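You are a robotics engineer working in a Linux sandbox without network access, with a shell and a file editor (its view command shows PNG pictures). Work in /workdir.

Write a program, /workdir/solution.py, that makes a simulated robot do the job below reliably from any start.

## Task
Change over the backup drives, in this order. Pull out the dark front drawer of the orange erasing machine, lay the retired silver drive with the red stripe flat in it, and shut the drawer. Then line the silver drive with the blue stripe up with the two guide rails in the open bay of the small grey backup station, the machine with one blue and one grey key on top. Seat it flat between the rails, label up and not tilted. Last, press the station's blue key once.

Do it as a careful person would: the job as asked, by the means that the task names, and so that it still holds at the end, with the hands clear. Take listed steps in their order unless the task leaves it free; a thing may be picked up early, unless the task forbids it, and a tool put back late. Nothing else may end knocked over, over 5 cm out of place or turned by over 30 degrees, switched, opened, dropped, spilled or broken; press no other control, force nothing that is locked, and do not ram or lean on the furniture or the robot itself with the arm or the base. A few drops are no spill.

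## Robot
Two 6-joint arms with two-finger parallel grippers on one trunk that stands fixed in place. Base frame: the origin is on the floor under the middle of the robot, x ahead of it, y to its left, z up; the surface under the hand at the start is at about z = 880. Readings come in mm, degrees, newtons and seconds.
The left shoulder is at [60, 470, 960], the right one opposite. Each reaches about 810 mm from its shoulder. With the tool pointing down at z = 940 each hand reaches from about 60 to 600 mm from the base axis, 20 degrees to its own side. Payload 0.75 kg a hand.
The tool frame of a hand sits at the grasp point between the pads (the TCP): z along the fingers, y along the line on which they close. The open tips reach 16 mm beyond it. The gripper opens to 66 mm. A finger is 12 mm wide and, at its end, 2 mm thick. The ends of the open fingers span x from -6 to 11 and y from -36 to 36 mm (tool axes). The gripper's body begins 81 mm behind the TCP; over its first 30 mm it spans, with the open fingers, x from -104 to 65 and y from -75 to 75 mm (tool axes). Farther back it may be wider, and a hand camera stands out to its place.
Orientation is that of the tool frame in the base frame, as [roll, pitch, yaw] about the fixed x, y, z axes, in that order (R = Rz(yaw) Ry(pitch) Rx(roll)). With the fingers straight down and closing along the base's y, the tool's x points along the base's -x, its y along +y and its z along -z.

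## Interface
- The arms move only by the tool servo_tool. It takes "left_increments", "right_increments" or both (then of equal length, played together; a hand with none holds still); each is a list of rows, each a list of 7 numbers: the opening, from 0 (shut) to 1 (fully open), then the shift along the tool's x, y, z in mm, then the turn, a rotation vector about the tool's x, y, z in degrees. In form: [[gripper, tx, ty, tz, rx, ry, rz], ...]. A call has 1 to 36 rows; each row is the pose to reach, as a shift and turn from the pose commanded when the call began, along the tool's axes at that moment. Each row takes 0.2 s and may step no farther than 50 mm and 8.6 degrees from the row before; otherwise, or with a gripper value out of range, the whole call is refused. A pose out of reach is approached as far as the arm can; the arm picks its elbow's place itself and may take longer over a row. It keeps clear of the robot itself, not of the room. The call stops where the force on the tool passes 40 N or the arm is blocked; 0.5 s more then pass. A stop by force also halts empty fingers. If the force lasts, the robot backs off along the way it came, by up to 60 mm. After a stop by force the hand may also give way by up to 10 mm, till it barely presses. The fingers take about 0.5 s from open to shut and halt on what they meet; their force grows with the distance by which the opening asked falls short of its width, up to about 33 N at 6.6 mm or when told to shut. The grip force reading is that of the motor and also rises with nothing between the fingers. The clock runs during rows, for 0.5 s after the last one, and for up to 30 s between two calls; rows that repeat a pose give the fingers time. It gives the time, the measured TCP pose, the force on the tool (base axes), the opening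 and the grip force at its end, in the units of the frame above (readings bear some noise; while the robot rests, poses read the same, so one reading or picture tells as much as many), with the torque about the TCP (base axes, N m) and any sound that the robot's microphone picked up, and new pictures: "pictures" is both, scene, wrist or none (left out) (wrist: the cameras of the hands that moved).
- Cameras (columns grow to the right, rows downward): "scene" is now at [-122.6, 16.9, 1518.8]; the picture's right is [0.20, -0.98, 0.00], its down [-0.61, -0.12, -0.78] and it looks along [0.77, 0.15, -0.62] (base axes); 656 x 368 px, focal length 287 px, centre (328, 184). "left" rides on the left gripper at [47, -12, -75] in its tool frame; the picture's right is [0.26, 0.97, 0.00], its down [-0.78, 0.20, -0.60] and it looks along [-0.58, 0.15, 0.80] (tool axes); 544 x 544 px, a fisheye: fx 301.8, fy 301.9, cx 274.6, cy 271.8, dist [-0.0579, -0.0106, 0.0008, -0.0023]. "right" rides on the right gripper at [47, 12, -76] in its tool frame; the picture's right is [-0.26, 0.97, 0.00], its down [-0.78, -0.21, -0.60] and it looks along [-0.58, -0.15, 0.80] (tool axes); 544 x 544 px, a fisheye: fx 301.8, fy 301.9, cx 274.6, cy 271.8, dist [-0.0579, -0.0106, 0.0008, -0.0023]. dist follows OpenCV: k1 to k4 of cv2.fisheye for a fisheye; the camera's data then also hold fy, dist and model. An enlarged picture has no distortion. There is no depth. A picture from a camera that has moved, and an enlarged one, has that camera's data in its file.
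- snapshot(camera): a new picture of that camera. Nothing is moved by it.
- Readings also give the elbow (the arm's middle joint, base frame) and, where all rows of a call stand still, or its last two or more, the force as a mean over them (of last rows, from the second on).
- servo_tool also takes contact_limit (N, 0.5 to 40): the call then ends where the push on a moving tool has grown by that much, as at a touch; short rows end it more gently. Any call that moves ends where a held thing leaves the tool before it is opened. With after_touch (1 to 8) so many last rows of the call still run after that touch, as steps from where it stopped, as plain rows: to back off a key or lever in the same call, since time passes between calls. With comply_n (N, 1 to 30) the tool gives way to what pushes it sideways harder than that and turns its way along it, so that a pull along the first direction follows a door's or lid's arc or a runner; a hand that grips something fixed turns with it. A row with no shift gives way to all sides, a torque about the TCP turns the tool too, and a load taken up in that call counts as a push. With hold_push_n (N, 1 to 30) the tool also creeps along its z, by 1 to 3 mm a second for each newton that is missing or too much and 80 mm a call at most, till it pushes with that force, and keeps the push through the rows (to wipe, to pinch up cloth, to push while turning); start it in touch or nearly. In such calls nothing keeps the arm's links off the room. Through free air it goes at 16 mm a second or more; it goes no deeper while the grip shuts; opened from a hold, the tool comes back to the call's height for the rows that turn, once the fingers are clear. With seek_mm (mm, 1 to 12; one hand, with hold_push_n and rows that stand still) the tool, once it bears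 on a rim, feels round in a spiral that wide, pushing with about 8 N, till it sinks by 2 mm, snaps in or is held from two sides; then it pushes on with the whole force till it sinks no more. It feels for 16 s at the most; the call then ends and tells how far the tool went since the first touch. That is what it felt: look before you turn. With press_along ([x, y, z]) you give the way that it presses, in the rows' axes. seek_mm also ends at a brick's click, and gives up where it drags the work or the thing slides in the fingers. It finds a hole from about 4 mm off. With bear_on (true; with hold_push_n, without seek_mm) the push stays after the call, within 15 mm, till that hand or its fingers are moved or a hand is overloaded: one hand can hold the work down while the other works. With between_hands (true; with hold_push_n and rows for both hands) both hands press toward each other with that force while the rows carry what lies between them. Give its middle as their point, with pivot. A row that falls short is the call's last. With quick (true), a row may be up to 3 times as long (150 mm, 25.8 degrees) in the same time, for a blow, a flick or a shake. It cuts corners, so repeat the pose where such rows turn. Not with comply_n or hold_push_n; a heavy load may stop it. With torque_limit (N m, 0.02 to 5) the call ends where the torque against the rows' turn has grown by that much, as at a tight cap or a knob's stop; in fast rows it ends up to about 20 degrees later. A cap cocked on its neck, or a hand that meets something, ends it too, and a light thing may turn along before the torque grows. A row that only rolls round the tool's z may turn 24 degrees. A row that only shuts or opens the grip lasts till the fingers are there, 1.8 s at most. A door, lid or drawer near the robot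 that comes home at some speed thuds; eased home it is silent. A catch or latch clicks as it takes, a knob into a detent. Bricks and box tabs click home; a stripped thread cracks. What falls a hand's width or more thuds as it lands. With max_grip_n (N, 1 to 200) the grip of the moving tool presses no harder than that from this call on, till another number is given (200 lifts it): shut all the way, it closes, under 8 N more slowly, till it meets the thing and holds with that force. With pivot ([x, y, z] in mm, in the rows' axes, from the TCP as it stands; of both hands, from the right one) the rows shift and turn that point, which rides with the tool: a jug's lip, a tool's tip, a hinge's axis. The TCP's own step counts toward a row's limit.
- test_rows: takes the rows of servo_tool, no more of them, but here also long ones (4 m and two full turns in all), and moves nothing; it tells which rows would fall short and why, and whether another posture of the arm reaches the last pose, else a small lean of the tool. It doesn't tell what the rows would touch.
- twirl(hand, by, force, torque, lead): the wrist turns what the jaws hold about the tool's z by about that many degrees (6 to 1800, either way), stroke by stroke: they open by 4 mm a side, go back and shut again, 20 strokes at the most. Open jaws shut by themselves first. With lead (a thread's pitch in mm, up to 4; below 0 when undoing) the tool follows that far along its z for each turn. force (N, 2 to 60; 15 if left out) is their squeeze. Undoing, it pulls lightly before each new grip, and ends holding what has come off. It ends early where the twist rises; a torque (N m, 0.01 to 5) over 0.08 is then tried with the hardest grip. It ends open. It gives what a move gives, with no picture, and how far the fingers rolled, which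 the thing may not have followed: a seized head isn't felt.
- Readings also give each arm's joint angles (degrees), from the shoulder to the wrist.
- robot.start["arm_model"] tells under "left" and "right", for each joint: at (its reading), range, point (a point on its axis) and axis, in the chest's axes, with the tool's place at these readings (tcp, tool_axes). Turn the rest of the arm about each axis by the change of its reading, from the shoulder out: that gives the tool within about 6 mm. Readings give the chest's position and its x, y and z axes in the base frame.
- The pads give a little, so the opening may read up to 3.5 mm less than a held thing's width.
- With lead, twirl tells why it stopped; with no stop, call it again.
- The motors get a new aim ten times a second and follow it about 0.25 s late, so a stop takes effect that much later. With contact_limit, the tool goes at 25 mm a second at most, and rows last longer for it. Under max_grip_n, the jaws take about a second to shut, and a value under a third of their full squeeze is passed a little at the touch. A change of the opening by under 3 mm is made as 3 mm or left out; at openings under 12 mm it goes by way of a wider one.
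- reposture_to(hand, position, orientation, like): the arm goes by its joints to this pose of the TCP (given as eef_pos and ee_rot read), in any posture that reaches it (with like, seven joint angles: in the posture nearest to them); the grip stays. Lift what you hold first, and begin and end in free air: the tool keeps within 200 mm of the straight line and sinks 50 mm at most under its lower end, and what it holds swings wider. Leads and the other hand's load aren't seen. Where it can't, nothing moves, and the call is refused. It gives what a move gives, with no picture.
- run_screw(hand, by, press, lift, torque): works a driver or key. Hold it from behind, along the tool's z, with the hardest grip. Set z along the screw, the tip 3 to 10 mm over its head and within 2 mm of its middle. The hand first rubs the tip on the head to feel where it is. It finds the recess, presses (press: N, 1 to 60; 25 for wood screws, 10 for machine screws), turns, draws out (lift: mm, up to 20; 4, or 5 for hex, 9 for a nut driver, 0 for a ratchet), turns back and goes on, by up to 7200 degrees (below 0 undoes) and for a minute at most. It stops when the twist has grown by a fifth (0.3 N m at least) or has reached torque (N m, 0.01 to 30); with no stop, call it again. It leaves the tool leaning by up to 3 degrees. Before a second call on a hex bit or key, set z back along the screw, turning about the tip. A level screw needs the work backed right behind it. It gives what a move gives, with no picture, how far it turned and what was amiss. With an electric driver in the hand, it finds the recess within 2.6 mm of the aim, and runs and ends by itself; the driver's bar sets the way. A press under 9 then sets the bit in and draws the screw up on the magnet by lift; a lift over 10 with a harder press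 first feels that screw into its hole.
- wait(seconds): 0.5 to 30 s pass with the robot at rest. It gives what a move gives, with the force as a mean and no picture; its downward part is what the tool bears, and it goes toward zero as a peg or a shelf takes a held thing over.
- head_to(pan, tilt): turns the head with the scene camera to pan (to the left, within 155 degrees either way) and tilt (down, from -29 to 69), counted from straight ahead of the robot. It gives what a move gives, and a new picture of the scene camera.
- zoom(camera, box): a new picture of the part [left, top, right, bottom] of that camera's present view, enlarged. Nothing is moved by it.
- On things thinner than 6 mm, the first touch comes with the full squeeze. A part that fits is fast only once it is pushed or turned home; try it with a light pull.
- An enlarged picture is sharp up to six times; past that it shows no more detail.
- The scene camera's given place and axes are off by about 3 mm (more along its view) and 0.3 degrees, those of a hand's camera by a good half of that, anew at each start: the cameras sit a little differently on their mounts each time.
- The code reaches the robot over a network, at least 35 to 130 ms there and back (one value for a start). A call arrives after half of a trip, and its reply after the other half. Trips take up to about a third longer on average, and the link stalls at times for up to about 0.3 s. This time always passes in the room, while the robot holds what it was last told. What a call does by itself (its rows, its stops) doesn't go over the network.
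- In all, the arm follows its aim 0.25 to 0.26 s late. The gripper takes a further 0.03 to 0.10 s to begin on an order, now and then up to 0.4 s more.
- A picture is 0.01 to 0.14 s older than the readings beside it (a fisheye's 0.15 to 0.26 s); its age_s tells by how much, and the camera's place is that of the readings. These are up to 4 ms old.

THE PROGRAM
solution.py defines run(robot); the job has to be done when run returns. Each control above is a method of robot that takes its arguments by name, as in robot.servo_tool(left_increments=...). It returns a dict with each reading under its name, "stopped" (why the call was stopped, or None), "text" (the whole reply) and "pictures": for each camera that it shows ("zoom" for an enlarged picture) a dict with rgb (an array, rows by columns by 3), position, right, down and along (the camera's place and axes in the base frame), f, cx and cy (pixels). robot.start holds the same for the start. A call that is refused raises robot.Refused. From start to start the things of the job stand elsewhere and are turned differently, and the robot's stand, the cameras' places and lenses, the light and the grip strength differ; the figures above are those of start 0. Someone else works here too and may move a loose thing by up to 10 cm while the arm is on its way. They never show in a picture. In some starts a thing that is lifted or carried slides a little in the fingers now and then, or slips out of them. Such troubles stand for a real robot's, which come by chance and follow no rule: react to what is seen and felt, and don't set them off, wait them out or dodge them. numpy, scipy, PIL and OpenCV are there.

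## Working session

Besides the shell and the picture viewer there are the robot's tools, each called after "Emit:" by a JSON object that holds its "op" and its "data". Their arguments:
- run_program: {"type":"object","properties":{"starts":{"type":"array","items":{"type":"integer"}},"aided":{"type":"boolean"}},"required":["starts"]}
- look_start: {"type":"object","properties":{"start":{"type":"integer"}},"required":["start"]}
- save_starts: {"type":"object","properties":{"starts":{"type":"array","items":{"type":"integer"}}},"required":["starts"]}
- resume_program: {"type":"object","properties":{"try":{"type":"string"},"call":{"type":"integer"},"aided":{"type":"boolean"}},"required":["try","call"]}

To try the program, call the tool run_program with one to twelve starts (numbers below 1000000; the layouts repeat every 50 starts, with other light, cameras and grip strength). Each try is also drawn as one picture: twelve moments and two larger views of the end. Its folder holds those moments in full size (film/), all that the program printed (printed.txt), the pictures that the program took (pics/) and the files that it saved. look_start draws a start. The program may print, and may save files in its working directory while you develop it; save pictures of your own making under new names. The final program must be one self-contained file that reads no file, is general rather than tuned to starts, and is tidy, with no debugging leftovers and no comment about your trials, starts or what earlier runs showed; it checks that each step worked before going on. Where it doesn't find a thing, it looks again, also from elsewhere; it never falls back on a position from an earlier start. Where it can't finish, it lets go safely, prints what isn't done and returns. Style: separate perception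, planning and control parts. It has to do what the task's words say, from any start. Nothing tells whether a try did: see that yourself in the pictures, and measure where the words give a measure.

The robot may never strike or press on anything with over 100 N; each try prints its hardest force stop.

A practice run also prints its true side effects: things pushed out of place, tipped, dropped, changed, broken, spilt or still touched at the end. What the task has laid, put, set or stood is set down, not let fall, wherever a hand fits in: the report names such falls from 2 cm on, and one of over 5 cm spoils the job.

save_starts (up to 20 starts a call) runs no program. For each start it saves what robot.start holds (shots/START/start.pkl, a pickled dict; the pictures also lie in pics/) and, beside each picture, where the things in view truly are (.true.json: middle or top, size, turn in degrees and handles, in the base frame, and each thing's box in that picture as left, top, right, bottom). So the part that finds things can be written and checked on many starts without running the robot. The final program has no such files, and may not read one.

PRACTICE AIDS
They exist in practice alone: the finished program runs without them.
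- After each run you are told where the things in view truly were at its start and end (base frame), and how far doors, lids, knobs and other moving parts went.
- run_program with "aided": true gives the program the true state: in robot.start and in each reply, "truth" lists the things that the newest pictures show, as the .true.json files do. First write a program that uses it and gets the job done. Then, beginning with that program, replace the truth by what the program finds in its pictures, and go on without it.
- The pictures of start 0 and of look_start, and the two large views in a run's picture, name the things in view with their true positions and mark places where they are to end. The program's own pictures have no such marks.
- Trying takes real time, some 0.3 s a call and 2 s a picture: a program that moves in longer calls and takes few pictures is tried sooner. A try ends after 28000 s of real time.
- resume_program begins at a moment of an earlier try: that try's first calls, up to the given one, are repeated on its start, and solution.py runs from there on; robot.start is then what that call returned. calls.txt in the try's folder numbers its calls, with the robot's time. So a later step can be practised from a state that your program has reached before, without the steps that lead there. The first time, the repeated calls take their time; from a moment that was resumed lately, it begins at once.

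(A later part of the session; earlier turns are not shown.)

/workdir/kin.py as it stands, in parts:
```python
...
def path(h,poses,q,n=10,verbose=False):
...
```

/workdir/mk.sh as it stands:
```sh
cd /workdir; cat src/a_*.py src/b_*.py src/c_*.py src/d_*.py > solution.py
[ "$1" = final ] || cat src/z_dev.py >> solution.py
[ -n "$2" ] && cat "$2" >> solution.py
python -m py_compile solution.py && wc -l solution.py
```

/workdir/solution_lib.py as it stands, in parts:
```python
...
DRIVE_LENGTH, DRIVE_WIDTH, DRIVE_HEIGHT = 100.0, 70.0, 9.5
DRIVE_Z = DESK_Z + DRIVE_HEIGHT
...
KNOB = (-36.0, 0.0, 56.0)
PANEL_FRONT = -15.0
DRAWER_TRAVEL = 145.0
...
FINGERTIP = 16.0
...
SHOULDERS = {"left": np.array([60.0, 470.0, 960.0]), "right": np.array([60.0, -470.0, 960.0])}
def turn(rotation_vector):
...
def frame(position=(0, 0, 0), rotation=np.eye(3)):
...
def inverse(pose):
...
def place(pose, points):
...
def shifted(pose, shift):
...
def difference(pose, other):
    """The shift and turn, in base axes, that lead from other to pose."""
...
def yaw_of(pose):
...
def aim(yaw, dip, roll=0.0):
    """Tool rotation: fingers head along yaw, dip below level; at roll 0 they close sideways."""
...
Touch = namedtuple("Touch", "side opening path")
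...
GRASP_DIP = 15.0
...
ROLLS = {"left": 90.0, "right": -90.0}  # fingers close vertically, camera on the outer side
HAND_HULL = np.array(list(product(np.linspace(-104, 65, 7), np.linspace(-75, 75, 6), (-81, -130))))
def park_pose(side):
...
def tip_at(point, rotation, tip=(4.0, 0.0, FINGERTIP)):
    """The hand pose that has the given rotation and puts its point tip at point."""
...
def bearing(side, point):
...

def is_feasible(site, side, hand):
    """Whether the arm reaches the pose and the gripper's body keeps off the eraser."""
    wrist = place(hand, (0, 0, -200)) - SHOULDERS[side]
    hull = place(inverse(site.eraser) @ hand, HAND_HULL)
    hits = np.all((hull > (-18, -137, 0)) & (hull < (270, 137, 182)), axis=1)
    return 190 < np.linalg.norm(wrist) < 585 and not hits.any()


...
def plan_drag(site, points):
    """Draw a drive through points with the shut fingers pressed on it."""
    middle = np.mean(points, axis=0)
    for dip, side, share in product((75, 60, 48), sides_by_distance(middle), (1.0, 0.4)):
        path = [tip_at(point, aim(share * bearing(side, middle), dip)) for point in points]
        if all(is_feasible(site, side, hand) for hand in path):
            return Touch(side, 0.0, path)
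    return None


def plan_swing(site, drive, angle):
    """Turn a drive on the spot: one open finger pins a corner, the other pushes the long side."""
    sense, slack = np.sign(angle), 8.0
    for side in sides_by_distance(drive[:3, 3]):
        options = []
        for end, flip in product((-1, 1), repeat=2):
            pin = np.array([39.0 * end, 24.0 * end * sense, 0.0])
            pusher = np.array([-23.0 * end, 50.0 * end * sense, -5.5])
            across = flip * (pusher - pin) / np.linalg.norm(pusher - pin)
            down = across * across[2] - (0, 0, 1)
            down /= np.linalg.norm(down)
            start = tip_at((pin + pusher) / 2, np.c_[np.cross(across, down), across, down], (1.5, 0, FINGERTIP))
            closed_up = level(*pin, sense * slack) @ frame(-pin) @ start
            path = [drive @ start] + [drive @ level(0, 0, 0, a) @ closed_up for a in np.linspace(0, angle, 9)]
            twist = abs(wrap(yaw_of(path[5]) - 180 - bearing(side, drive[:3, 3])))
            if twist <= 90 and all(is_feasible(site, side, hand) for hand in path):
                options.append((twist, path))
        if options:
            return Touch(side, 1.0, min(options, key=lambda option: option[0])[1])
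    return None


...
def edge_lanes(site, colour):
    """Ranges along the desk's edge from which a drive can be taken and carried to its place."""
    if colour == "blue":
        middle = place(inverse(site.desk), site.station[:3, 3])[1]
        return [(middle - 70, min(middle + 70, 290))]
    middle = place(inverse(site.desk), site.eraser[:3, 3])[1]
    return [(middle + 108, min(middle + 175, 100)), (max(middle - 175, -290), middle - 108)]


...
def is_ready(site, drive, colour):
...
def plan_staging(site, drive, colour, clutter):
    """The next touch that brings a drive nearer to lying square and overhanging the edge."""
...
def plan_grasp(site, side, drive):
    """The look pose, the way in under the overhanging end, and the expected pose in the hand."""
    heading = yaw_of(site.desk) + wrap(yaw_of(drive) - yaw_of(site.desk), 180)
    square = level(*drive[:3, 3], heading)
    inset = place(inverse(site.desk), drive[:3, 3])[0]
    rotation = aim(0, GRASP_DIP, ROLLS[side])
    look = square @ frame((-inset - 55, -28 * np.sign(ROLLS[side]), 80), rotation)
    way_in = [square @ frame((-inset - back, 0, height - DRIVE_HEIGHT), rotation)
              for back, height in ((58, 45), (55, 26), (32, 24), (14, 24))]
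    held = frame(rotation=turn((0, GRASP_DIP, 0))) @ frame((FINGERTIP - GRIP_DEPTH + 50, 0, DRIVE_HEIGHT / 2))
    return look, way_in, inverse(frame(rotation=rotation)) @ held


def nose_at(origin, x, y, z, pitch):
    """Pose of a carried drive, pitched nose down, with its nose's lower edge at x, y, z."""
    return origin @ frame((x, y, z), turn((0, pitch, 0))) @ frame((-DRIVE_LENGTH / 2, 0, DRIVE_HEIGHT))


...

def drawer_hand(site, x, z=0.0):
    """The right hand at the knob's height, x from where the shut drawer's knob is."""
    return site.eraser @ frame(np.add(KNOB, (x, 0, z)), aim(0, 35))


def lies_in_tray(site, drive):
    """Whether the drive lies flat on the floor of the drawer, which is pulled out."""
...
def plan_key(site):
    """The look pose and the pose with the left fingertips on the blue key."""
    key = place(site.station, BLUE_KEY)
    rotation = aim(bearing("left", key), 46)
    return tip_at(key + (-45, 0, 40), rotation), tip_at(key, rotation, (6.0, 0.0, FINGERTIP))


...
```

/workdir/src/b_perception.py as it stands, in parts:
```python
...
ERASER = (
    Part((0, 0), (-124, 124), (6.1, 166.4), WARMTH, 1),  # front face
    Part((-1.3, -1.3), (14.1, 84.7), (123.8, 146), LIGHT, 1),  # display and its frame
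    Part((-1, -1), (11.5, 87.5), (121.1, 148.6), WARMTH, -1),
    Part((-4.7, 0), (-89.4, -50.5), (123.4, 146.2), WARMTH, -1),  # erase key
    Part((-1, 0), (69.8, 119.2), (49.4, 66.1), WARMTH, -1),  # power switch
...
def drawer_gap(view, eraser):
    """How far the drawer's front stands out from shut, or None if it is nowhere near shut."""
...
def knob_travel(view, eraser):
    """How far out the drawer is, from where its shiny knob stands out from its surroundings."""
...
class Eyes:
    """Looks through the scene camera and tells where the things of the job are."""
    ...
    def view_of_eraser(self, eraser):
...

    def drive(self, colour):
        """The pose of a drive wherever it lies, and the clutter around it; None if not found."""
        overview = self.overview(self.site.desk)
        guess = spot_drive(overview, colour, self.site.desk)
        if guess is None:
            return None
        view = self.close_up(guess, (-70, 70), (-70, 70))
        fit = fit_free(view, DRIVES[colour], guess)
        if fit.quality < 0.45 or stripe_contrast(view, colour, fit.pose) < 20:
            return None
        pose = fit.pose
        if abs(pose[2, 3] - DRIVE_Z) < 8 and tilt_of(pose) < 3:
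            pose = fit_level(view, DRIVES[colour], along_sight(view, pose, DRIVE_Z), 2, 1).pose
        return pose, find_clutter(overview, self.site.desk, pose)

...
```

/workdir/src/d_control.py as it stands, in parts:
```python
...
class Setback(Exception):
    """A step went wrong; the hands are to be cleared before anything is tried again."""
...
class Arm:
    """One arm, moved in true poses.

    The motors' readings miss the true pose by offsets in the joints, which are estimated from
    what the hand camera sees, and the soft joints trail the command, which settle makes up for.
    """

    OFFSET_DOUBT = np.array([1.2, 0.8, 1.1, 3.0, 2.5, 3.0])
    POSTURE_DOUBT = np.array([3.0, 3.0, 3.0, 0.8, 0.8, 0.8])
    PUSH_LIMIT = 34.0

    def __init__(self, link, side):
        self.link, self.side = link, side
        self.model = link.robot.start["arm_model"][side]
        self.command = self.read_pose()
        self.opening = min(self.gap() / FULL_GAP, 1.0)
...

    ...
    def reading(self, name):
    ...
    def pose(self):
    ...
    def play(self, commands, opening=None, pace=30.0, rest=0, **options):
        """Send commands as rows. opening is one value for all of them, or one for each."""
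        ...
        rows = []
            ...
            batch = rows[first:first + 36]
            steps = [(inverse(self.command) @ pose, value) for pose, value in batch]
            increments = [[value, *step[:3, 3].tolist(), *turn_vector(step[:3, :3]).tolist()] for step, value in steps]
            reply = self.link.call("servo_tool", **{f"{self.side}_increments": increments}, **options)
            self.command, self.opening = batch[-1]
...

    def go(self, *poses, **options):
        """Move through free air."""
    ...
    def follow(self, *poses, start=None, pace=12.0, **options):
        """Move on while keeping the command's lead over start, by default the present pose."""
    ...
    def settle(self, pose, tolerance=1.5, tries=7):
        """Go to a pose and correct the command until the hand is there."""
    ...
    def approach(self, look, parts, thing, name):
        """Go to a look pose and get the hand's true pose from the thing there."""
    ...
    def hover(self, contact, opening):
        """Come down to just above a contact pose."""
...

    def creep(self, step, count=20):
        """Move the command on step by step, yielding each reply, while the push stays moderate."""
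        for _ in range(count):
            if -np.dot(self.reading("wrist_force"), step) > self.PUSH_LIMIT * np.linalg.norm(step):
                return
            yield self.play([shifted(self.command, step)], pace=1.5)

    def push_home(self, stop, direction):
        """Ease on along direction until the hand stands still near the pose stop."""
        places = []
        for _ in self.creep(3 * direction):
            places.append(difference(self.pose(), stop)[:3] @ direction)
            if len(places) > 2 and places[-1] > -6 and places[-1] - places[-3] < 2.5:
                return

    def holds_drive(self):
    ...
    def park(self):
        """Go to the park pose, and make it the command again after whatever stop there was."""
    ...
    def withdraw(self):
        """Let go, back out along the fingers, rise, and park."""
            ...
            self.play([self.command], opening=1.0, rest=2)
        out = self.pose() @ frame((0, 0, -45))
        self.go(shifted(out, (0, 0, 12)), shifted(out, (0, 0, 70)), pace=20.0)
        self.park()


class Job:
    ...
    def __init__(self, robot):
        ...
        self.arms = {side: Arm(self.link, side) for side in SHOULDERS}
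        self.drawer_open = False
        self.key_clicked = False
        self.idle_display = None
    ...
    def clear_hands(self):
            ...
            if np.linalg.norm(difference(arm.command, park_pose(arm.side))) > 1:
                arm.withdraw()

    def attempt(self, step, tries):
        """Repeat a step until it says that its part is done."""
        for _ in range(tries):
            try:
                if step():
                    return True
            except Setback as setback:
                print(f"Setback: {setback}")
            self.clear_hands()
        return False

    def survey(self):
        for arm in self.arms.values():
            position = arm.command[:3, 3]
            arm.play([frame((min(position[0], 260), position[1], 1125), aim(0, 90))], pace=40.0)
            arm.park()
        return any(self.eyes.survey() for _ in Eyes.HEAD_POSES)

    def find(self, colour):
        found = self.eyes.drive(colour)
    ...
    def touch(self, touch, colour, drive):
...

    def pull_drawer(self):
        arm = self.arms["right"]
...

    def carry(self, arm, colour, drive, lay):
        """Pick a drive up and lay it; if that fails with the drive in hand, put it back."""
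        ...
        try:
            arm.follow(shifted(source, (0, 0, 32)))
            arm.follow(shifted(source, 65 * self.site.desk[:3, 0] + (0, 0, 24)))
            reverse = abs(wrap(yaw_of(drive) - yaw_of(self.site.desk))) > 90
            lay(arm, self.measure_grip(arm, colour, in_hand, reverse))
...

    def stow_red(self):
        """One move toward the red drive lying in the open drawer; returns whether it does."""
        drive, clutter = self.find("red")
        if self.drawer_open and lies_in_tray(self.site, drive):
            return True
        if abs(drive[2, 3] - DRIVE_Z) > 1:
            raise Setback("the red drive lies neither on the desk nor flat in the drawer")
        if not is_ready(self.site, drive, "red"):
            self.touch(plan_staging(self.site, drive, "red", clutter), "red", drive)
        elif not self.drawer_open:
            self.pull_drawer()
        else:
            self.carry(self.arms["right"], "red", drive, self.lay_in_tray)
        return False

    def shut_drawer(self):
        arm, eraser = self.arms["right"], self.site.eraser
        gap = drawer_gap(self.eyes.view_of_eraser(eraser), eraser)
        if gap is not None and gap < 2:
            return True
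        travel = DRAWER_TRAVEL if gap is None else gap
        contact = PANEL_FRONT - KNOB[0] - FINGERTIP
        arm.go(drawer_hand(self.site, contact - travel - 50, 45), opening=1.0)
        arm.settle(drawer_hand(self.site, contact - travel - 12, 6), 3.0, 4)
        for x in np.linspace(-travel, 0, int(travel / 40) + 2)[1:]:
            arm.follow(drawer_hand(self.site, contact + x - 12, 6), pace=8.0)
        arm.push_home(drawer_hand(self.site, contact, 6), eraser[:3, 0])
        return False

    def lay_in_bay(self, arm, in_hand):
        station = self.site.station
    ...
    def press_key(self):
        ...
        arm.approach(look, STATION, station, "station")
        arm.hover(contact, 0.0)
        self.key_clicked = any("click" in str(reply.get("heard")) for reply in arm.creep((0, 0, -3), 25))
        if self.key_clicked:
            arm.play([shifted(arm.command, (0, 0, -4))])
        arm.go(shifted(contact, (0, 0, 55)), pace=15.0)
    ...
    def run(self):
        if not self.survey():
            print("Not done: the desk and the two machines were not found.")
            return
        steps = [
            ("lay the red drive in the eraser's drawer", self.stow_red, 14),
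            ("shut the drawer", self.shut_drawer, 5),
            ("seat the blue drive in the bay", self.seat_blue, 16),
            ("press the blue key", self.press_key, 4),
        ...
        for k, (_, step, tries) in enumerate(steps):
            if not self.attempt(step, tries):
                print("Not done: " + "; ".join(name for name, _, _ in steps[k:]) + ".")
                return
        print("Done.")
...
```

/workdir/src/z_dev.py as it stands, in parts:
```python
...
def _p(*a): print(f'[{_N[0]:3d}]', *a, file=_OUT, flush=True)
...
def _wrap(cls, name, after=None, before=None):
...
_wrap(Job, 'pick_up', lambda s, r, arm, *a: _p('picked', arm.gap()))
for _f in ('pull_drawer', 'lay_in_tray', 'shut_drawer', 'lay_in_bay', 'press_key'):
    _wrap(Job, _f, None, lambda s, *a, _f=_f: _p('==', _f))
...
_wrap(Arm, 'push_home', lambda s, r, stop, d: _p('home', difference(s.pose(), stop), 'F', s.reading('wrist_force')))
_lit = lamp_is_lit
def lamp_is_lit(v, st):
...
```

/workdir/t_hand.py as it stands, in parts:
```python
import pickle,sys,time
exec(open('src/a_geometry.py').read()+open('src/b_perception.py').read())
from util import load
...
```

View /workdir/start0/pics/000_scene.png

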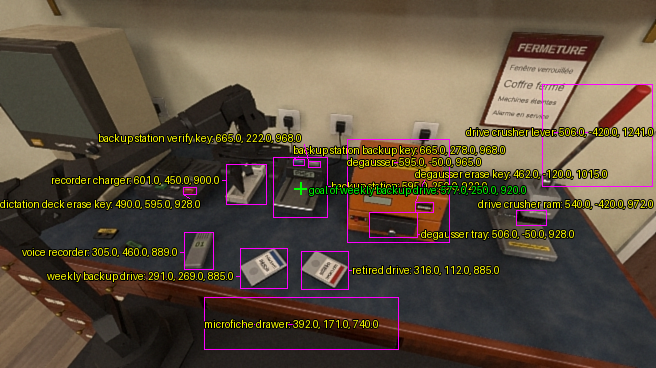

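```bash
cd /workdir && cp -r src src_bak1 && python - <<'EOF'
import re
def sub(path, old, new):
    s = open(path).read()
    assert s.count(old) == 1, (path, old, s.count(old))
    open(path, 'w').write(s.replace(old, new))
P, C, B = 'src/c_planning.py', 'src/d_control.py', 'src/b_perception.py'

sub(P, '''def is_feasible(site, side, hand):
    """Whether the arm reaches the pose and the gripper's body keeps off the eraser."""
    wrist = place(hand, (0, 0, -200)) - SHOULDERS[side]
    hull = place(inverse(site.eraser) @ hand, HAND_HULL)
    hits = np.all((hull > (-18, -137, 0)) & (hull < (270, 137, 182)), axis=1)
    return 190 < np.linalg.norm(wrist) < 585 and not hits.any()
''', '''def stretch(side, hand):
    """Distance from shoulder to wrist; the arm is straight at about 605."""
    return np.linalg.norm(place(hand, (0, 0, -200)) - SHOULDERS[side])


def is_feasible(site, side, path):
    """Whether the arm reaches a touch's poses and the gripper's body keeps off the eraser."""
    hull = np.vstack([place(inverse(site.eraser) @ hand, HAND_HULL) for hand in path])
    hits = np.all((hull > (-18, -137, 0)) & (hull < (270, 137, 182)), axis=1)
    in_reach = all(190 < stretch(side, hand) < 575 for hand in path)
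    return in_reach and stretch(side, path[0] @ frame((0, 0, -70))) < 590 and not hits.any()
''')
sub(P, "        if all(is_feasible(site, side, hand) for hand in path):\n            return Touch(side, 0.0, path)", "        if is_feasible(site, side, path):\n            return Touch(side, 0.0, path)")
sub(P, "if twist <= 90 and all(is_feasible(site, side, hand) for hand in path):", "if twist <= 90 and is_feasible(site, side, path):")
sub(P, "    return [(middle + 108, min(middle + 175, 100)), (max(middle - 175, -290), middle - 108)]",
       "    return [(middle + 96, max(middle + 126, 30)), (max(middle - 175, -290), middle - 96)]")
sub(P, "    look = square @ frame((-inset - 55, -28 * np.sign(ROLLS[side]), 80), rotation)\n",
       "    inward = -np.sign(ROLLS[side])\n    look = square @ frame((-inset - 55, 12 * inward, 80), aim(10 * inward, GRASP_DIP, ROLLS[side]))\n")
sub(P, '''def nose_at(origin''', '''def plan_lift(site, hand, in_hand):
    """Lift a drive a little and bring it squared over the desk, clear of the open drawer."""
    drive = hand @ in_hand
    x, y, _ = place(inverse(site.eraser), drive[:3, 3])
    spot = place(site.eraser, (x + 65, np.sign(y) * max(abs(y), 114), DRIVE_HEIGHT + 24))
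    squared = frame(spot, turn((0, 0, yaw_of(site.desk) - yaw_of(drive))) @ drive[:3, :3]) @ inverse(in_hand)
    return shifted(hand, (0, 0, 30)), shifted(squared, -45 * site.eraser[:3, 0] + (0, 0, 6)), squared


def nose_at(origin''')
sub(P, '''def drawer_hand(site, x, z=0.0):
    """The right hand at the knob's height, x from where the shut drawer's knob is."""
    return site.eraser @ frame(np.add(KNOB, (x, 0, z)), aim(0, 35))
''', '''def knob_hand(site, out, rise=0.0):
    """The right hand round the knob, with the drawer pulled out by out."""
    return site.eraser @ frame(np.add(KNOB, (3 - out, 0, 3 + rise)), aim(0, 22))


def panel_hand(site, out, rise=0.0):
    """The open right hand's fingertips on the drawer's front, with the drawer pulled out by out."""
    return site.eraser @ frame((PANEL_FRONT - FINGERTIP - out, 0, KNOB[2] + 6 + rise), aim(0, 35))
''')
sub(P, '''    rotation = aim(bearing("left", key), 46)
    return tip_at(key + (-45, 0, 40), rotation)''', '''    rotation = aim(bearing("left", key), 32)
    return tip_at(key + (-60, 0, 50), rotation)''')

sub(B, '''    def drive(self, colour):''', '''    def drawer(self):
        """How far the drawer is pulled out."""
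        view = self.view_of_eraser(self.site.eraser)
        travel = knob_travel(view, self.site.eraser)
        gap = drawer_gap(view, self.site.eraser) if travel < 20 else None
        return travel if gap is None else gap

    def drive(self, colour):''')

sub(C, "PUSH_LIMIT = 34.0", "PUSH_LIMIT = 27.0")
sub(C, '''    def creep(self, step, count=20):
        """Move the command on step by step, yielding each reply, while the push stays moderate."""
        for _ in range(count):
            if -np.dot(self.reading("wrist_force"), step) > self.PUSH_LIMIT * np.linalg.norm(step):
                return
            yield self.play([shifted(self.command, step)], pace=1.5)

    def push_home(self, stop, direction):
        """Ease on along direction until the hand stands still near the pose stop."""
        places = []
        for _ in self.creep(3 * direction):
            places.append(difference(self.pose(), stop)[:3] @ direction)
            if len(places) > 2 and places[-1] > -6 and places[-1] - places[-3] < 2.5:
                return
''', '''    def pushes_hard(self, direction):
        return -np.dot(self.reading("wrist_force"), direction) > self.PUSH_LIMIT

    def push_home(self, stop, direction):
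        """Ease on along direction until the hand stands still near the pose stop."""
        places = []
        while len(places) < 20 and not self.pushes_hard(direction):
            self.play([shifted(self.command, 3 * direction)], pace=1.5)
            places.append(difference(self.pose(), stop)[:3] @ direction)
            if len(places) > 2 and places[-1] > -6 and places[-1] - places[-3] < 2.5:
                return

    def press(self, contact):
        """Ease down on a key, steering while still above it; returns whether it clicked."""
        for _ in range(30):
            x, y, z = difference(contact, self.pose())[:3]
            if z > -6 and self.pushes_hard((0, 0, -1)):
                break
            steer = 0.5 if z < -3 else 0.0
            reply = self.play([shifted(self.command, (steer * x, steer * y, -3))], pace=2.0)
            if "click" in str(reply.get("heard")):
                return True
        return False
''')
sub(C, '''        out = self.pose() @ frame((0, 0, -45))
        self.go(shifted(out, (0, 0, 12)), shifted(out, (0, 0, 70)), pace=20.0)
        self.park()
''', '''        (x, y, z), park = self.pose()[:3, 3], park_pose(self.side)
        if z < park[2, 3] - 70:
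            out = self.pose() @ frame((0, 0, -45))
            self.go(shifted(out, (0, 0, 12)), shifted(out, (0, 0, 70)), pace=20.0)
        else:
            self.play([frame((min(x, park[0, 3]), y, park[2, 3]), park[:3, :3])], pace=40.0)
        self.park()
''')
sub(C, "        self.drawer_open = False\n        self.key_clicked", "        self.key_clicked")
sub(C, '''                arm.withdraw()

    def attempt''', '''                arm.withdraw()
        return True

    def attempt''')
sub(C, '''            try:
                if step():
                    return True
            except Setback as setback:
                print(f"Setback: {setback}")
            self.clear_hands()
        return False

    def survey(self):
        for arm in self.arms.values():
            position = arm.command[:3, 3]
            arm.play([frame((min(position[0], 260), position[1], 1125), aim(0, 90))], pace=40.0)
            arm.park()
        return any(self.eyes.survey() for _ in Eyes.HEAD_POSES)
''', '''            try:
                if self.clear_hands() and step():
                    return True
            except Setback as setback:
                print(f"Setback: {setback}")
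        return False
''')
s = open(C).read()
a, b = s.index("    def pull_drawer(self):"), s.index("    def carry(self")
s = s[:a] + '''    def pull_drawer(self, travel):
        arm, site = self.arms["right"], self.site
        arm.approach(knob_hand(site, travel + 63, 28), ERASER, site.eraser, "eraser")
        arm.settle(knob_hand(site, travel + 33, 2), 3.0, 3)
        arm.settle(knob_hand(site, travel), 2.0, 3)
        arm.play([arm.command], opening=0.0, rest=3)
        if arm.gap() < 6:
            raise Setback("the fingers missed the knob")
        arm.follow(knob_hand(site, DRAWER_TRAVEL - 4), start=knob_hand(site, travel), pace=10.0)
        arm.push_home(knob_hand(site, DRAWER_TRAVEL), -site.eraser[:3, 0])

    def push_drawer(self, travel):
        arm, site = self.arms["right"], self.site
        arm.go(panel_hand(site, travel + 50, 40), opening=1.0)
        arm.settle(panel_hand(site, travel + 12), 3.0, 4)
        for out in np.linspace(travel, 0, int(travel / 40) + 2)[1:]:
            arm.follow(panel_hand(site, out + 12), pace=8.0)
        arm.push_home(panel_hand(site, 0), site.eraser[:3, 0])

''' + s[b:]
a, b = s.index("    def stow_red(self):"), s.index("    def lay_in_bay(self")
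s = s[:a] + '''    def stow_red(self):
        """One move toward the red drive lying in the open drawer; returns whether it does."""
        travel = self.eyes.drawer()
        drive, clutter = self.find("red")
        if lies_in_tray(self.site, drive):
            return True
        if abs(drive[2, 3] - DRIVE_Z) > 1:
            raise Setback("the red drive lies neither on the desk nor flat in the drawer")
        ready = is_ready(self.site, drive, "red")
        if not ready and travel > 20:
            self.push_drawer(travel)
        elif not ready:
            self.touch(plan_staging(self.site, drive, "red", clutter), "red", drive)
        elif travel < DRAWER_TRAVEL - 10:
            self.pull_drawer(travel)
        else:
            self.carry(self.arms["right"], "red", drive, self.lay_in_tray)
        return False

    def shut_drawer(self):
        travel = self.eyes.drawer()
        if travel < 2:
            return True
        self.push_drawer(travel)
        return False

''' + s[b:]
open(C, 'w').write(s)
sub(C, '''            arm.follow(shifted(source, (0, 0, 32)))
            arm.follow(shifted(source, 65 * self.site.desk[:3, 0] + (0, 0, 24)))
''', '''            up, *inward = plan_lift(self.site, source, in_hand)
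            arm.follow(up)
            arm.follow(*inward)
''')
sub(C, '''        arm.hover(contact, 0.0)
        self.key_clicked = any("click" in str(reply.get("heard")) for reply in arm.creep((0, 0, -3), 25))
        if self.key_clicked:
''', '''        arm.follow(shifted(contact, (0, 0, 34)), opening=0.0, pace=20.0)
        arm.settle(shifted(contact, (0, 0, 22)), 2.5, 3)
        self.key_clicked = arm.press(contact)
        if self.key_clicked:
''')
sub(C, '''        if not self.survey():
            print("Not done: the desk and the two machines were not found.")
            return
        steps = [
            ("lay the red drive in the eraser's drawer", self.stow_red, 14),''', '''        steps = [
            ("find the desk and the two machines", self.eyes.survey, 6),
            ("lay the red drive in the eraser's drawer", self.stow_red, 24),''')
sub(C, "self.seat_blue, 16)", "self.seat_blue, 22)")
sub(C, '''            if not self.attempt(step, tries):
                print''', '''            if not self.attempt(step, tries):
                self.attempt(self.clear_hands, 3)
                print''')
sub('src/z_dev.py', "for _f in ('pull_drawer', 'lay_in_tray', 'shut_drawer',", "for _f in ('pull_drawer', 'lay_in_tray', 'push_drawer',")
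sub('src/z_dev.py', "_lit = lamp_is_lit", "_wrap(Arm, 'press', lambda s, r, c: _p('press', r, difference(s.pose(), c), 'F', s.reading('wrist_force')))\n_lit = lamp_is_lit")
EOF
sh mk.sh && cat src/a_*.py src/b_*.py src/c_*.py src/d_*.py > solution_lib.py && cat t_plan.py && ls shots
```

```text
1269 solution.py
import json,time,os
exec(''.join(open(f'src/{f}.py').read() for f in ('a_geometry','b_perception','c_planning')))
np.set_printoptions(precision=1,suppress=True,linewidth=170)
for s in range(20):
    T={}
    for c in ['scene','left','right']:
        for t in json.load(open(f'shots/{s}/pics/000_{c}.true.json'))['things']: T[t['name']]=t
    b=T['backup station bay']['top']; site=Site(level(b[0]-377,0,880),level(b[0]-112,b[1]-300,880),level(*b))
    D={c:level(*T[n]['centre'][:2],DRIVE_Z,T[n]['yaw']-90) for c,n in(('red','retired drive'),('blue','weekly backup drive'))}
    rec=place(level(b[0]-272,b[1]+210,DRIVE_Z,14),[(x,y,0) for x in range(-57,58,4) for y in range(-23,24,4)])
    out=[];t0=time.time()
    for c in D:
        cl=np.vstack([rec]+([place(D['blue'],[(x,y,0) for x in range(-50,51,4) for y in range(-35,36,4)])] if c=='red' else []))
        d=D[c]
        for i in range(8):
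            if is_ready(site,d,c): break
            t=plan_staging(site,d,c,cl)
            if t is None: out.append('NONE'); break
            if t.opening: d=t.path[-1]@inverse(t.path[1])@d; out.append(f'{t.side[0]}S{wrap(yaw_of(t.path[-1])-yaw_of(t.path[1])):.0f}')
            else: v=t.path[-1][:3,3]-t.path[0][:3,3]; d=shifted(d,v); out.append(f'{t.side[0]}D({v[0]:.0f},{v[1]:.0f})@{np.degrees(np.arcsin(-t.path[0][2,2])):.0f}')
        out.append('|')
    t=plan_seating(site,site.station@level(-62,0,9.5)); k=plan_key(site)
    print(s,*out,t and np.degrees(np.arcsin(-t.path[0][2,2])).round(),[bool(is_feasible(site,'left',p)) for p in k],'%.1fs'%(time.time()-t0))
0
1
10
11
12
13
14
15
16
17
18
19
2
3
4
5
6
7
8
9
```

```bash
cd /workdir && sed -i "s/\[bool(is_feasible(site,'left',p)) for p in k\]/[int(stretch('left',p)) for p in k],'knob',[int(stretch('right',knob_hand(site,o))) for o in (0,145)],int(stretch('right',panel_hand(site,0))),'grasp',[int(stretch(sd,p)) for sd,c in (('right','red'),('left','blue')) for p in (plan_grasp(site,sd,E[c])[0],plan_grasp(site,sd,E[c])[1][-1])]/; s/        out.append('|')/        out.append('|'); E[c]=d/; s/out=\[\];t0/E={};out=[];t0/" t_plan.py && python t_plan.py
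```

```text
0 lS-70 lD(-97,-46)@75 | lS-70 lS-70 lD(-72,1)@75 | 75.0 [434, 472] knob [462, 425] 479 grasp [528, 540, 216, 211] 0.4s
1 lS-64 lD(-62,-53)@75 | lS-12 lD(-109,1)@75 | 60.0 [451, 489] knob [417, 376] 436 grasp [480, 490, 281, 283] 0.2s
2 lS-14 lD(-108,2)@75 | lS-34 lD(-74,-2)@75 | 48.0 [513, 552] knob [401, 337] 423 grasp [471, 486, 328, 340] 0.2s
3 lS21 lD(-94,1)@75 | lS87 lD(-102,-2)@75 | 60.0 [472, 508] knob [374, 327] 394 grasp [465, 475, 326, 331] 0.2s
4 lD(-64,-3)@75 | lS79 lS79 lD(-111,0)@75 | 60.0 [472, 508] knob [374, 327] 394 grasp [429, 447, 340, 346] 0.2s
5 lS-42 lD(-65,0)@75 | lS69 lS69 lD(-104,-2)@75 | 60.0 [472, 508] knob [374, 327] 394 grasp [470, 480, 313, 317] 0.3s
6 lS-79 lD(-101,2)@75 | lS54 lD(-59,1)@75 | 60.0 [472, 508] knob [374, 327] 394 grasp [470, 480, 317, 322] 0.2s
7 lS-72 lD(-68,-36)@75 | lS-87 lD(-69,-2)@75 | 60.0 [451, 489] knob [417, 376] 436 grasp [480, 490, 263, 263] 0.2s
8 lS78 lD(-80,-2)@75 | lS81 lD(-88,-1)@75 | 48.0 [513, 552] knob [401, 337] 423 grasp [461, 476, 314, 325] 0.2s
9 lS-89 lD(-90,-8)@75 | lS-78 lS-78 lD(-102,1)@75 | 60.0 [472, 508] knob [374, 327] 394 grasp [480, 490, 326, 331] 0.3s
10 lS-57 lD(-86,-1)@75 | lD(-100,-2)@75 | 60.0 [472, 508] knob [374, 327] 394 grasp [475, 485, 313, 317] 0.2s
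11 lD(-72,-70)@75 | lS-24 lD(-82,-2)@75 | 60.0 [451, 489] knob [417, 376] 436 grasp [516, 521, 267, 268] 0.1s
12 lS-58 lD(-115,-67)@75 | lS-42 lD(-86,-1)@75 | 60.0 [451, 489] knob [417, 376] 436 grasp [480, 490, 263, 263] 0.2s
13 lS-23 lD(-85,-50)@75 | lS-46 lD(-98,-1)@75 | 75.0 [434, 472] knob [462, 425] 479 grasp [528, 540, 241, 239] 0.2s
14 lS68 lD(-114,-34)@75 | lS67 lD(-67,1)@75 | 60.0 [451, 489] knob [417, 376] 436 grasp [480, 490, 258, 258] 0.3s
15 lS-41 lD(-104,-58)@75 | lS-38 lD(-109,0)@75 | 60.0 [451, 489] knob [417, 376] 436 grasp [480, 490, 272, 273] 0.2s
16 lS34 lD(-93,-8)@75 | lS-88 lD(-90,1)@75 | 60.0 [472, 508] knob [374, 327] 394 grasp [480, 490, 308, 312] 0.2s
17 lS29 lD(-75,-69)@75 | lS64 lS64 lD(-114,-0)@75 | 75.0 [434, 472] knob [462, 425] 479 grasp [528, 540, 220, 215] 0.3s
18 lD(-104,-38)@75 | lS-78 lS-78 lD(-86,2)@75 | 60.0 [478, 518] knob [485, 433] 503 grasp [479, 500, 201, 205] 0.2s
19 lS-25 lD(-107,-15)@75 | lS62 lS62 lD(-87,1)@75 | 60.0 [472, 508] knob [374, 327] 394 grasp [480, 490, 313, 317] 0.3s
```

```bash
cd /workdir && diff src_bak1/d_control.py src/d_control.py | head -30; grep -n "drawer_hand\|drawer_open\|creep" src/*.py; python -m pyflakes solution_lib.py 2>&1 | head
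```

```text
49c49
<     PUSH_LIMIT = 34.0
---
>     PUSH_LIMIT = 27.0
171,176c171,172
<     def creep(self, step, count=20):
<         """Move the command on step by step, yielding each reply, while the push stays moderate."""
<         for _ in range(count):
<             if -np.dot(self.reading("wrist_force"), step) > self.PUSH_LIMIT * np.linalg.norm(step):
<                 return
<             yield self.play([shifted(self.command, step)], pace=1.5)
---
>     def pushes_hard(self, direction):
>         return -np.dot(self.reading("wrist_force"), direction) > self.PUSH_LIMIT
181c177,178
<         for _ in self.creep(3 * direction):
---
>         while len(places) < 20 and not self.pushes_hard(direction):
>             self.play([shifted(self.command, 3 * direction)], pace=1.5)
185a183,194
>     def press(self, contact):
>         """Ease down on a key, steering while still above it; returns whether it clicked."""
>         for _ in range(30):
>             x, y, z = difference(contact, self.pose())[:3]
>             if z > -6 and self.pushes_hard((0, 0, -1)):
>                 break
>             steer = 0.5 if z < -3 else 0.0
>             reply = self.play([shifted(self.command, (steer * x, steer * y, -3))], pace=2.0)
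>             if "click" in str(reply.get("heard")):
>                 return True
python3.13: No module named pyflakes
```

Emit:
{"op": "run_program", "data": {"starts": [2,8,54,55,56,59,60,61,62,64,67,69], "aided": true}}

```text
start 2: the program ran to its end; ended at 310 s after 212 calls; force stops 0; side effects: none; picture: runs/017_start2/film.png
truly, at the start (base frame, mm): degausser tray middle [556.0, -150.0, 928.0], slid to 0.0 (shut 0.0, open 145.0); retired drive middle [377.0, 14.0, 885.0], turned -76.0 degrees; weekly backup drive middle [343.0, 132.0, 885.0], turned 124.0 degrees; backup station bay top [627.0, 150.0, 920.0], turned -90.0 degrees; backup station backup key middle [715.0, 178.0, 968.0], slid to -0.0 (shut 0.0, open 2.0); voice recorder middle [355.0, 360.0, 889.0], turned -76.0 degrees; drive crusher lever middle [556.0, -520.0, 1241.0], turned to -0.0 degrees (shut 0.0, open 52.0); drive crusher ram middle [590.0, -520.0, 972.0], slid to 0.0 (shut 0.0, open 30.0); backup station middle [645.0, 150.0, 922.0], turned -90.0 degrees; microfiche drawer middle [442.0, 70.0, 740.0], slid to 0.0 (shut 0.0, open 343.0); backup station verify key middle [715.0, 122.0, 968.0], slid to -0.0 (shut 0.0, open 2.0); degausser erase key middle [512.0, -220.0, 1015.0], slid to -0.0 (shut 0.0, open 2.0); dictation deck erase key middle [540.0, 495.0, 928.0], slid to -0.0 (shut 0.0, open 2.0)
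truly, at the end (base frame, mm): degausser tray middle [556.0, -150.0, 928.0], slid to -0.0 (shut 0.0, open 145.0); retired drive middle [619.0, -146.0, 924.0], turned -90.0 degrees; weekly backup drive middle [626.0, 149.0, 925.0], turned 90.0 degrees; backup station bay top [627.0, 150.0, 920.0], turned -90.0 degrees; backup station backup key middle [715.0, 178.0, 968.0], slid to -0.0 (shut 0.0, open 2.0); voice recorder middle [355.0, 360.0, 889.0], turned -76.0 degrees; dictation cassette middle [325.0, 550.0, 884.0], turned -102.0 degrees; drive crusher lever middle [556.0, -520.0, 1241.0], turned to -0.0 degrees (shut 0.0, open 52.0); degausser erase key middle [512.0, -220.0, 1015.0], slid to -0.0 (shut 0.0, open 2.0); dictation deck erase key middle [540.0, 495.0, 928.0], slid to -0.0 (shut 0.0, open 2.0); dictation cassette middle [355.0, 660.0, 884.0], turned -81.0 degrees; dictation deck stop key middle [540.0, 545.0, 928.0], slid to -0.0 (shut 0.0, open 2.0); drive crusher ram middle [590.0, -520.0, 972.0], slid to 0.0 (shut 0.0, open 30.0); index d drawer middle [454.0, 447.0, 742.0], slid to 0.0 (shut 0.0, open 343.0); dictation deck middle [615.0, 570.0, 909.0], turned -90.0 degrees
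truly, parts that move: degausser tray slides from 0 (shut) to 145 (open) mm: 0 at the start, 0 to 145 on the way, -0 at the end; backup station backup key slides from 0 (shut) to 2 (open) mm: -0 at the start, -0 to 2 on the way, -0 at the end; drive crusher lever turns from 0 (shut) to 52 (open) degrees: -0 at the start, -0 to -0 on the way, -0 at the end; drive crusher ram slides from 0 (shut) to 30 (open) mm: 0 at the start, 0 to 0 on the way, 0 at the end; microfiche drawer slides from 0 (shut) to 343 (open) mm: 0 at the start, 0 to 0 on the way, 0 at the end; backup station verify key slides from 0 (shut) to 2 (open) mm: -0 at the start, -0 to -0 on the way, -0 at the end; degausser erase key slides from 0 (shut) to 2 (open) mm: -0 at the start, -0 to -0 on the way, -0 at the end; dictation deck erase key slides from 0 (shut) to 2 (open) mm: -0 at the start, -0 to -0 on the way, -0 at the end
Done.

start 8: the program ran to its end; ended at 584 s after 394 calls; force stops 0; side effects: none; picture: runs/017_start8/film.png
truly, at the start (base frame, mm): degausser tray middle [556.0, -150.0, 928.0], slid to 0.0 (shut 0.0, open 145.0); retired drive middle [349.0, 8.0, 885.0], turned -168.0 degrees; weekly backup drive middle [357.0, 146.0, 885.0], turned 9.0 degrees; backup station bay top [627.0, 150.0, 920.0], turned -90.0 degrees; backup station backup key middle [715.0, 178.0, 968.0], slid to -0.0 (shut 0.0, open 2.0); drive crusher lever middle [556.0, -520.0, 1241.0], turned to -0.0 degrees (shut 0.0, open 52.0); voice recorder middle [355.0, 360.0, 889.0], turned -76.0 degrees; drive crusher ram middle [590.0, -520.0, 972.0], slid to 0.0 (shut 0.0, open 30.0); degausser erase key middle [512.0, -220.0, 1015.0], slid to -0.0 (shut 0.0, open 2.0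); microfiche drawer middle [442.0, 71.0, 740.0], slid to 0.0 (shut 0.0, open 343.0); backup station middle [645.0, 150.0, 922.0], turned -90.0 degrees
truly, at the end (base frame, mm): degausser tray middle [556.0, -150.0, 928.0], slid to 0.0 (shut 0.0, open 145.0); retired drive middle [349.0, 8.0, 885.0], turned -168.0 degrees; weekly backup drive middle [357.0, 146.0, 885.0], turned 9.0 degrees; backup station bay top [627.0, 150.0, 920.0], turned -90.0 degrees; backup station backup key middle [715.0, 178.0, 968.0], slid to -0.0 (shut 0.0, open 2.0); voice recorder middle [355.0, 360.0, 889.0], turned -76.0 degrees; dictation cassette middle [325.0, 550.0, 884.0], turned -102.0 degrees; drive crusher lever middle [556.0, -520.0, 1241.0], turned to -0.0 degrees (shut 0.0, open 52.0); degausser erase key middle [512.0, -220.0, 1015.0], slid to -0.0 (shut 0.0, open 2.0); dictation deck erase key middle [540.0, 495.0, 928.0], slid to -0.0 (shut 0.0, open 2.0); dictation cassette middle [355.0, 660.0, 884.0], turned -81.0 degrees; dictation deck stop key middle [540.0, 545.0, 928.0], slid to -0.0 (shut 0.0, open 2.0); drive crusher ram middle [590.0, -520.0, 972.0], slid to 0.0 (shut 0.0, open 30.0); index d drawer middle [454.0, 447.0, 742.0], slid to 0.0 (shut 0.0, open 343.0); dictation deck middle [615.0, 570.0, 909.0], turned -90.0 degrees
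truly, parts that move: degausser tray slides from 0 (shut) to 145 (open) mm: 0 at the start, 0 to 0 on the way, 0 at the end; backup station backup key slides from 0 (shut) to 2 (open) mm: -0 at the start, -0 to -0 on the way, -0 at the end; drive crusher lever turns from 0 (shut) to 52 (open) degrees: -0 at the start, -0 to -0 on the way, -0 at the end; drive crusher ram slides from 0 (shut) to 30 (open) mm: 0 at the start, 0 to 0 on the way, 0 at the end; degausser erase key slides from 0 (shut) to 2 (open) mm: -0 at the start, -0 to -0 on the way, -0 at the end; microfiche drawer slides from 0 (shut) to 343 (open) mm: 0 at the start, 0 to 0 on the way, 0 at the end; dictation deck erase key slides from 0 (shut) to 2 (open) mm: -0 at the start, -0 to -0 on the way, -0 at the end; index d drawer slides from 0 (shut) to 343 (open) mm: 0 at the start, 0 to 0 on the way, 0 at the end
Not done: lay the red drive in the eraser's drawer; shut the drawer; seat the blue drive in the bay; press the blue key.

start 54: the program ran to its end; ended at 319 s after 227 calls; force stops 1, the hardest at 40 N; side effects: none; picture: runs/017_start54/film.png
truly, at the start (base frame, mm): degausser tray middle [506.0, -150.0, 928.0], slid to 0.0 (shut 0.0, open 145.0); retired drive middle [283.0, 19.0, 885.0], turned 101.0 degrees; weekly backup drive middle [330.0, 130.0, 885.0], turned -68.0 degrees; backup station bay top [577.0, 150.0, 920.0], turned -90.0 degrees; backup station backup key middle [665.0, 178.0, 968.0], slid to -0.0 (shut 0.0, open 2.0); drive crusher lever middle [506.0, -520.0, 1241.0], turned to -0.0 degrees (shut 0.0, open 52.0); drive crusher ram middle [540.0, -520.0, 972.0], slid to 0.0 (shut 0.0, open 30.0); voice recorder middle [305.0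, 360.0, 889.0], turned -76.0 degrees; degausser erase key middle [462.0, -220.0, 1015.0], slid to -0.0 (shut 0.0, open 2.0); microfiche drawer middle [392.0, 70.0, 740.0], slid to 0.0 (shut 0.0, open 343.0); backup station middle [595.0, 150.0, 922.0], turned -90.0 degrees; backup station verify key middle [665.0, 122.0, 968.0], slid to -0.0 (shut 0.0, open 2.0); degausser middle [595.0, -150.0, 965.0], turned -90.0 degrees
truly, at the end (base frame, mm): degausser tray middle [506.0, -150.0, 928.0], slid to -0.0 (shut 0.0, open 145.0); retired drive middle [532.0, -148.0, 924.0], turned 90.0 degrees; weekly backup drive middle [576.0, 149.0, 925.0], turned 91.0 degrees; backup station bay top [577.0, 150.0, 920.0], turned -90.0 degrees; backup station backup key middle [665.0, 178.0, 968.0], slid to -0.0 (shut 0.0, open 2.0); voice recorder middle [305.0, 360.0, 889.0], turned -76.0 degrees; dictation cassette middle [275.0, 550.0, 884.0], turned -102.0 degrees; drive crusher lever middle [506.0, -520.0, 1241.0], turned to -0.0 degrees (shut 0.0, open 52.0); degausser erase key middle [462.0, -220.0, 1015.0], slid to -0.0 (shut 0.0, open 2.0); dictation deck erase key middle [490.0, 495.0, 928.0], slid to -0.0 (shut 0.0, open 2.0); dictation deck stop key middle [490.0, 545.0, 928.0], slid to -0.0 (shut 0.0, open 2.0); drive crusher ram middle [540.0, -520.0, 972.0], slid to 0.0 (shut 0.0, open 30.0); dictation cassette middle [305.0, 660.0, 884.0], turned -81.0 degrees; dictation deck rewind key middle [490.0, 645.0, 928.0], slid to -0.0 (shut 0.0, open 2.0); dictation deck middle [565.0, 570.0, 909.0], turned -90.0 degrees; index d drawer middle [404.0, 447.0, 742.0], slid to 0.0 (shut 0.0, open 343.0)
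truly, parts that move: degausser tray slides from 0 (shut) to 145 (open) mm: 0 at the start, 0 to 145 on the way, -0 at the end; backup station backup key slides from 0 (shut) to 2 (open) mm: -0 at the start, -0 to 2 on the way, -0 at the end; drive crusher lever turns from 0 (shut) to 52 (open) degrees: -0 at the start, -0 to -0 on the way, -0 at the end; drive crusher ram slides from 0 (shut) to 30 (open) mm: 0 at the start, 0 to 0 on the way, 0 at the end; degausser erase key slides from 0 (shut) to 2 (open) mm: -0 at the start, -0 to -0 on the way, -0 at the end; microfiche drawer slides from 0 (shut) to 343 (open) mm: 0 at the start, 0 to 0 on the way, 0 at the end; backup station verify key slides from 0 (shut) to 2 (open) mm: -0 at the start, -0 to -0 on the way, -0 at the end; dictation deck erase key slides from 0 (shut) to 2 (open) mm: -0 at the start, -0 to -0 on the way, -0 at the end
Setback: the right arm was stopped: stopped in row 2 (right hand): the force on the tool passed its limit at 40 N (the readings are from after the stop); the commanded pose is now the measured one
Setback: the left camera doesn't see the station where it was
Done.

start 55: the program ran to its end; ended at 704 s after 448 calls; force stops 0; side effects: none; picture: runs/017_start55/film.png
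truly, at the start (base frame, mm): degausser tray middle [506.0, -150.0, 928.0], slid to 0.0 (shut 0.0, open 145.0); retired drive middle [284.0, 6.0, 885.0], turned -48.0 degrees; weekly backup drive middle [323.0, 162.0, 885.0], turned -48.0 degrees; backup station bay top [577.0, 150.0, 920.0], turned -90.0 degrees; backup station backup key middle [665.0, 178.0, 968.0], slid to -0.0 (shut 0.0, open 2.0); degausser erase key middle [462.0, -220.0, 1015.0], slid to -0.0 (shut 0.0, open 2.0); voice recorder middle [305.0, 360.0, 889.0], turned -76.0 degrees; degausser middle [595.0, -150.0, 965.0], turned -90.0 degrees; backup station middle [595.0, 150.0, 922.0], turned -90.0 degrees; backup station verify key middle [665.0, 122.0, 968.0], slid to -0.0 (shut 0.0, open 2.0); microfiche drawer middle [392.0, 70.0, 740.0], slid to 0.0 (shut 0.0, open 343.0); dictation deck erase key middle [490.0, 495.0, 928.0], slid to -0.0 (shut 0.0, open 2.0); drive crusher lever middle [506.0, -520.0, 1241.0], turned to -0.0 degrees (shut 0.0, open 52.0); recorder charger middle [601.0, 350.0, 900.0], turned -90.0 degrees; dictation cassette middle [275.0, 550.0, 884.0], turned -102.0 degrees
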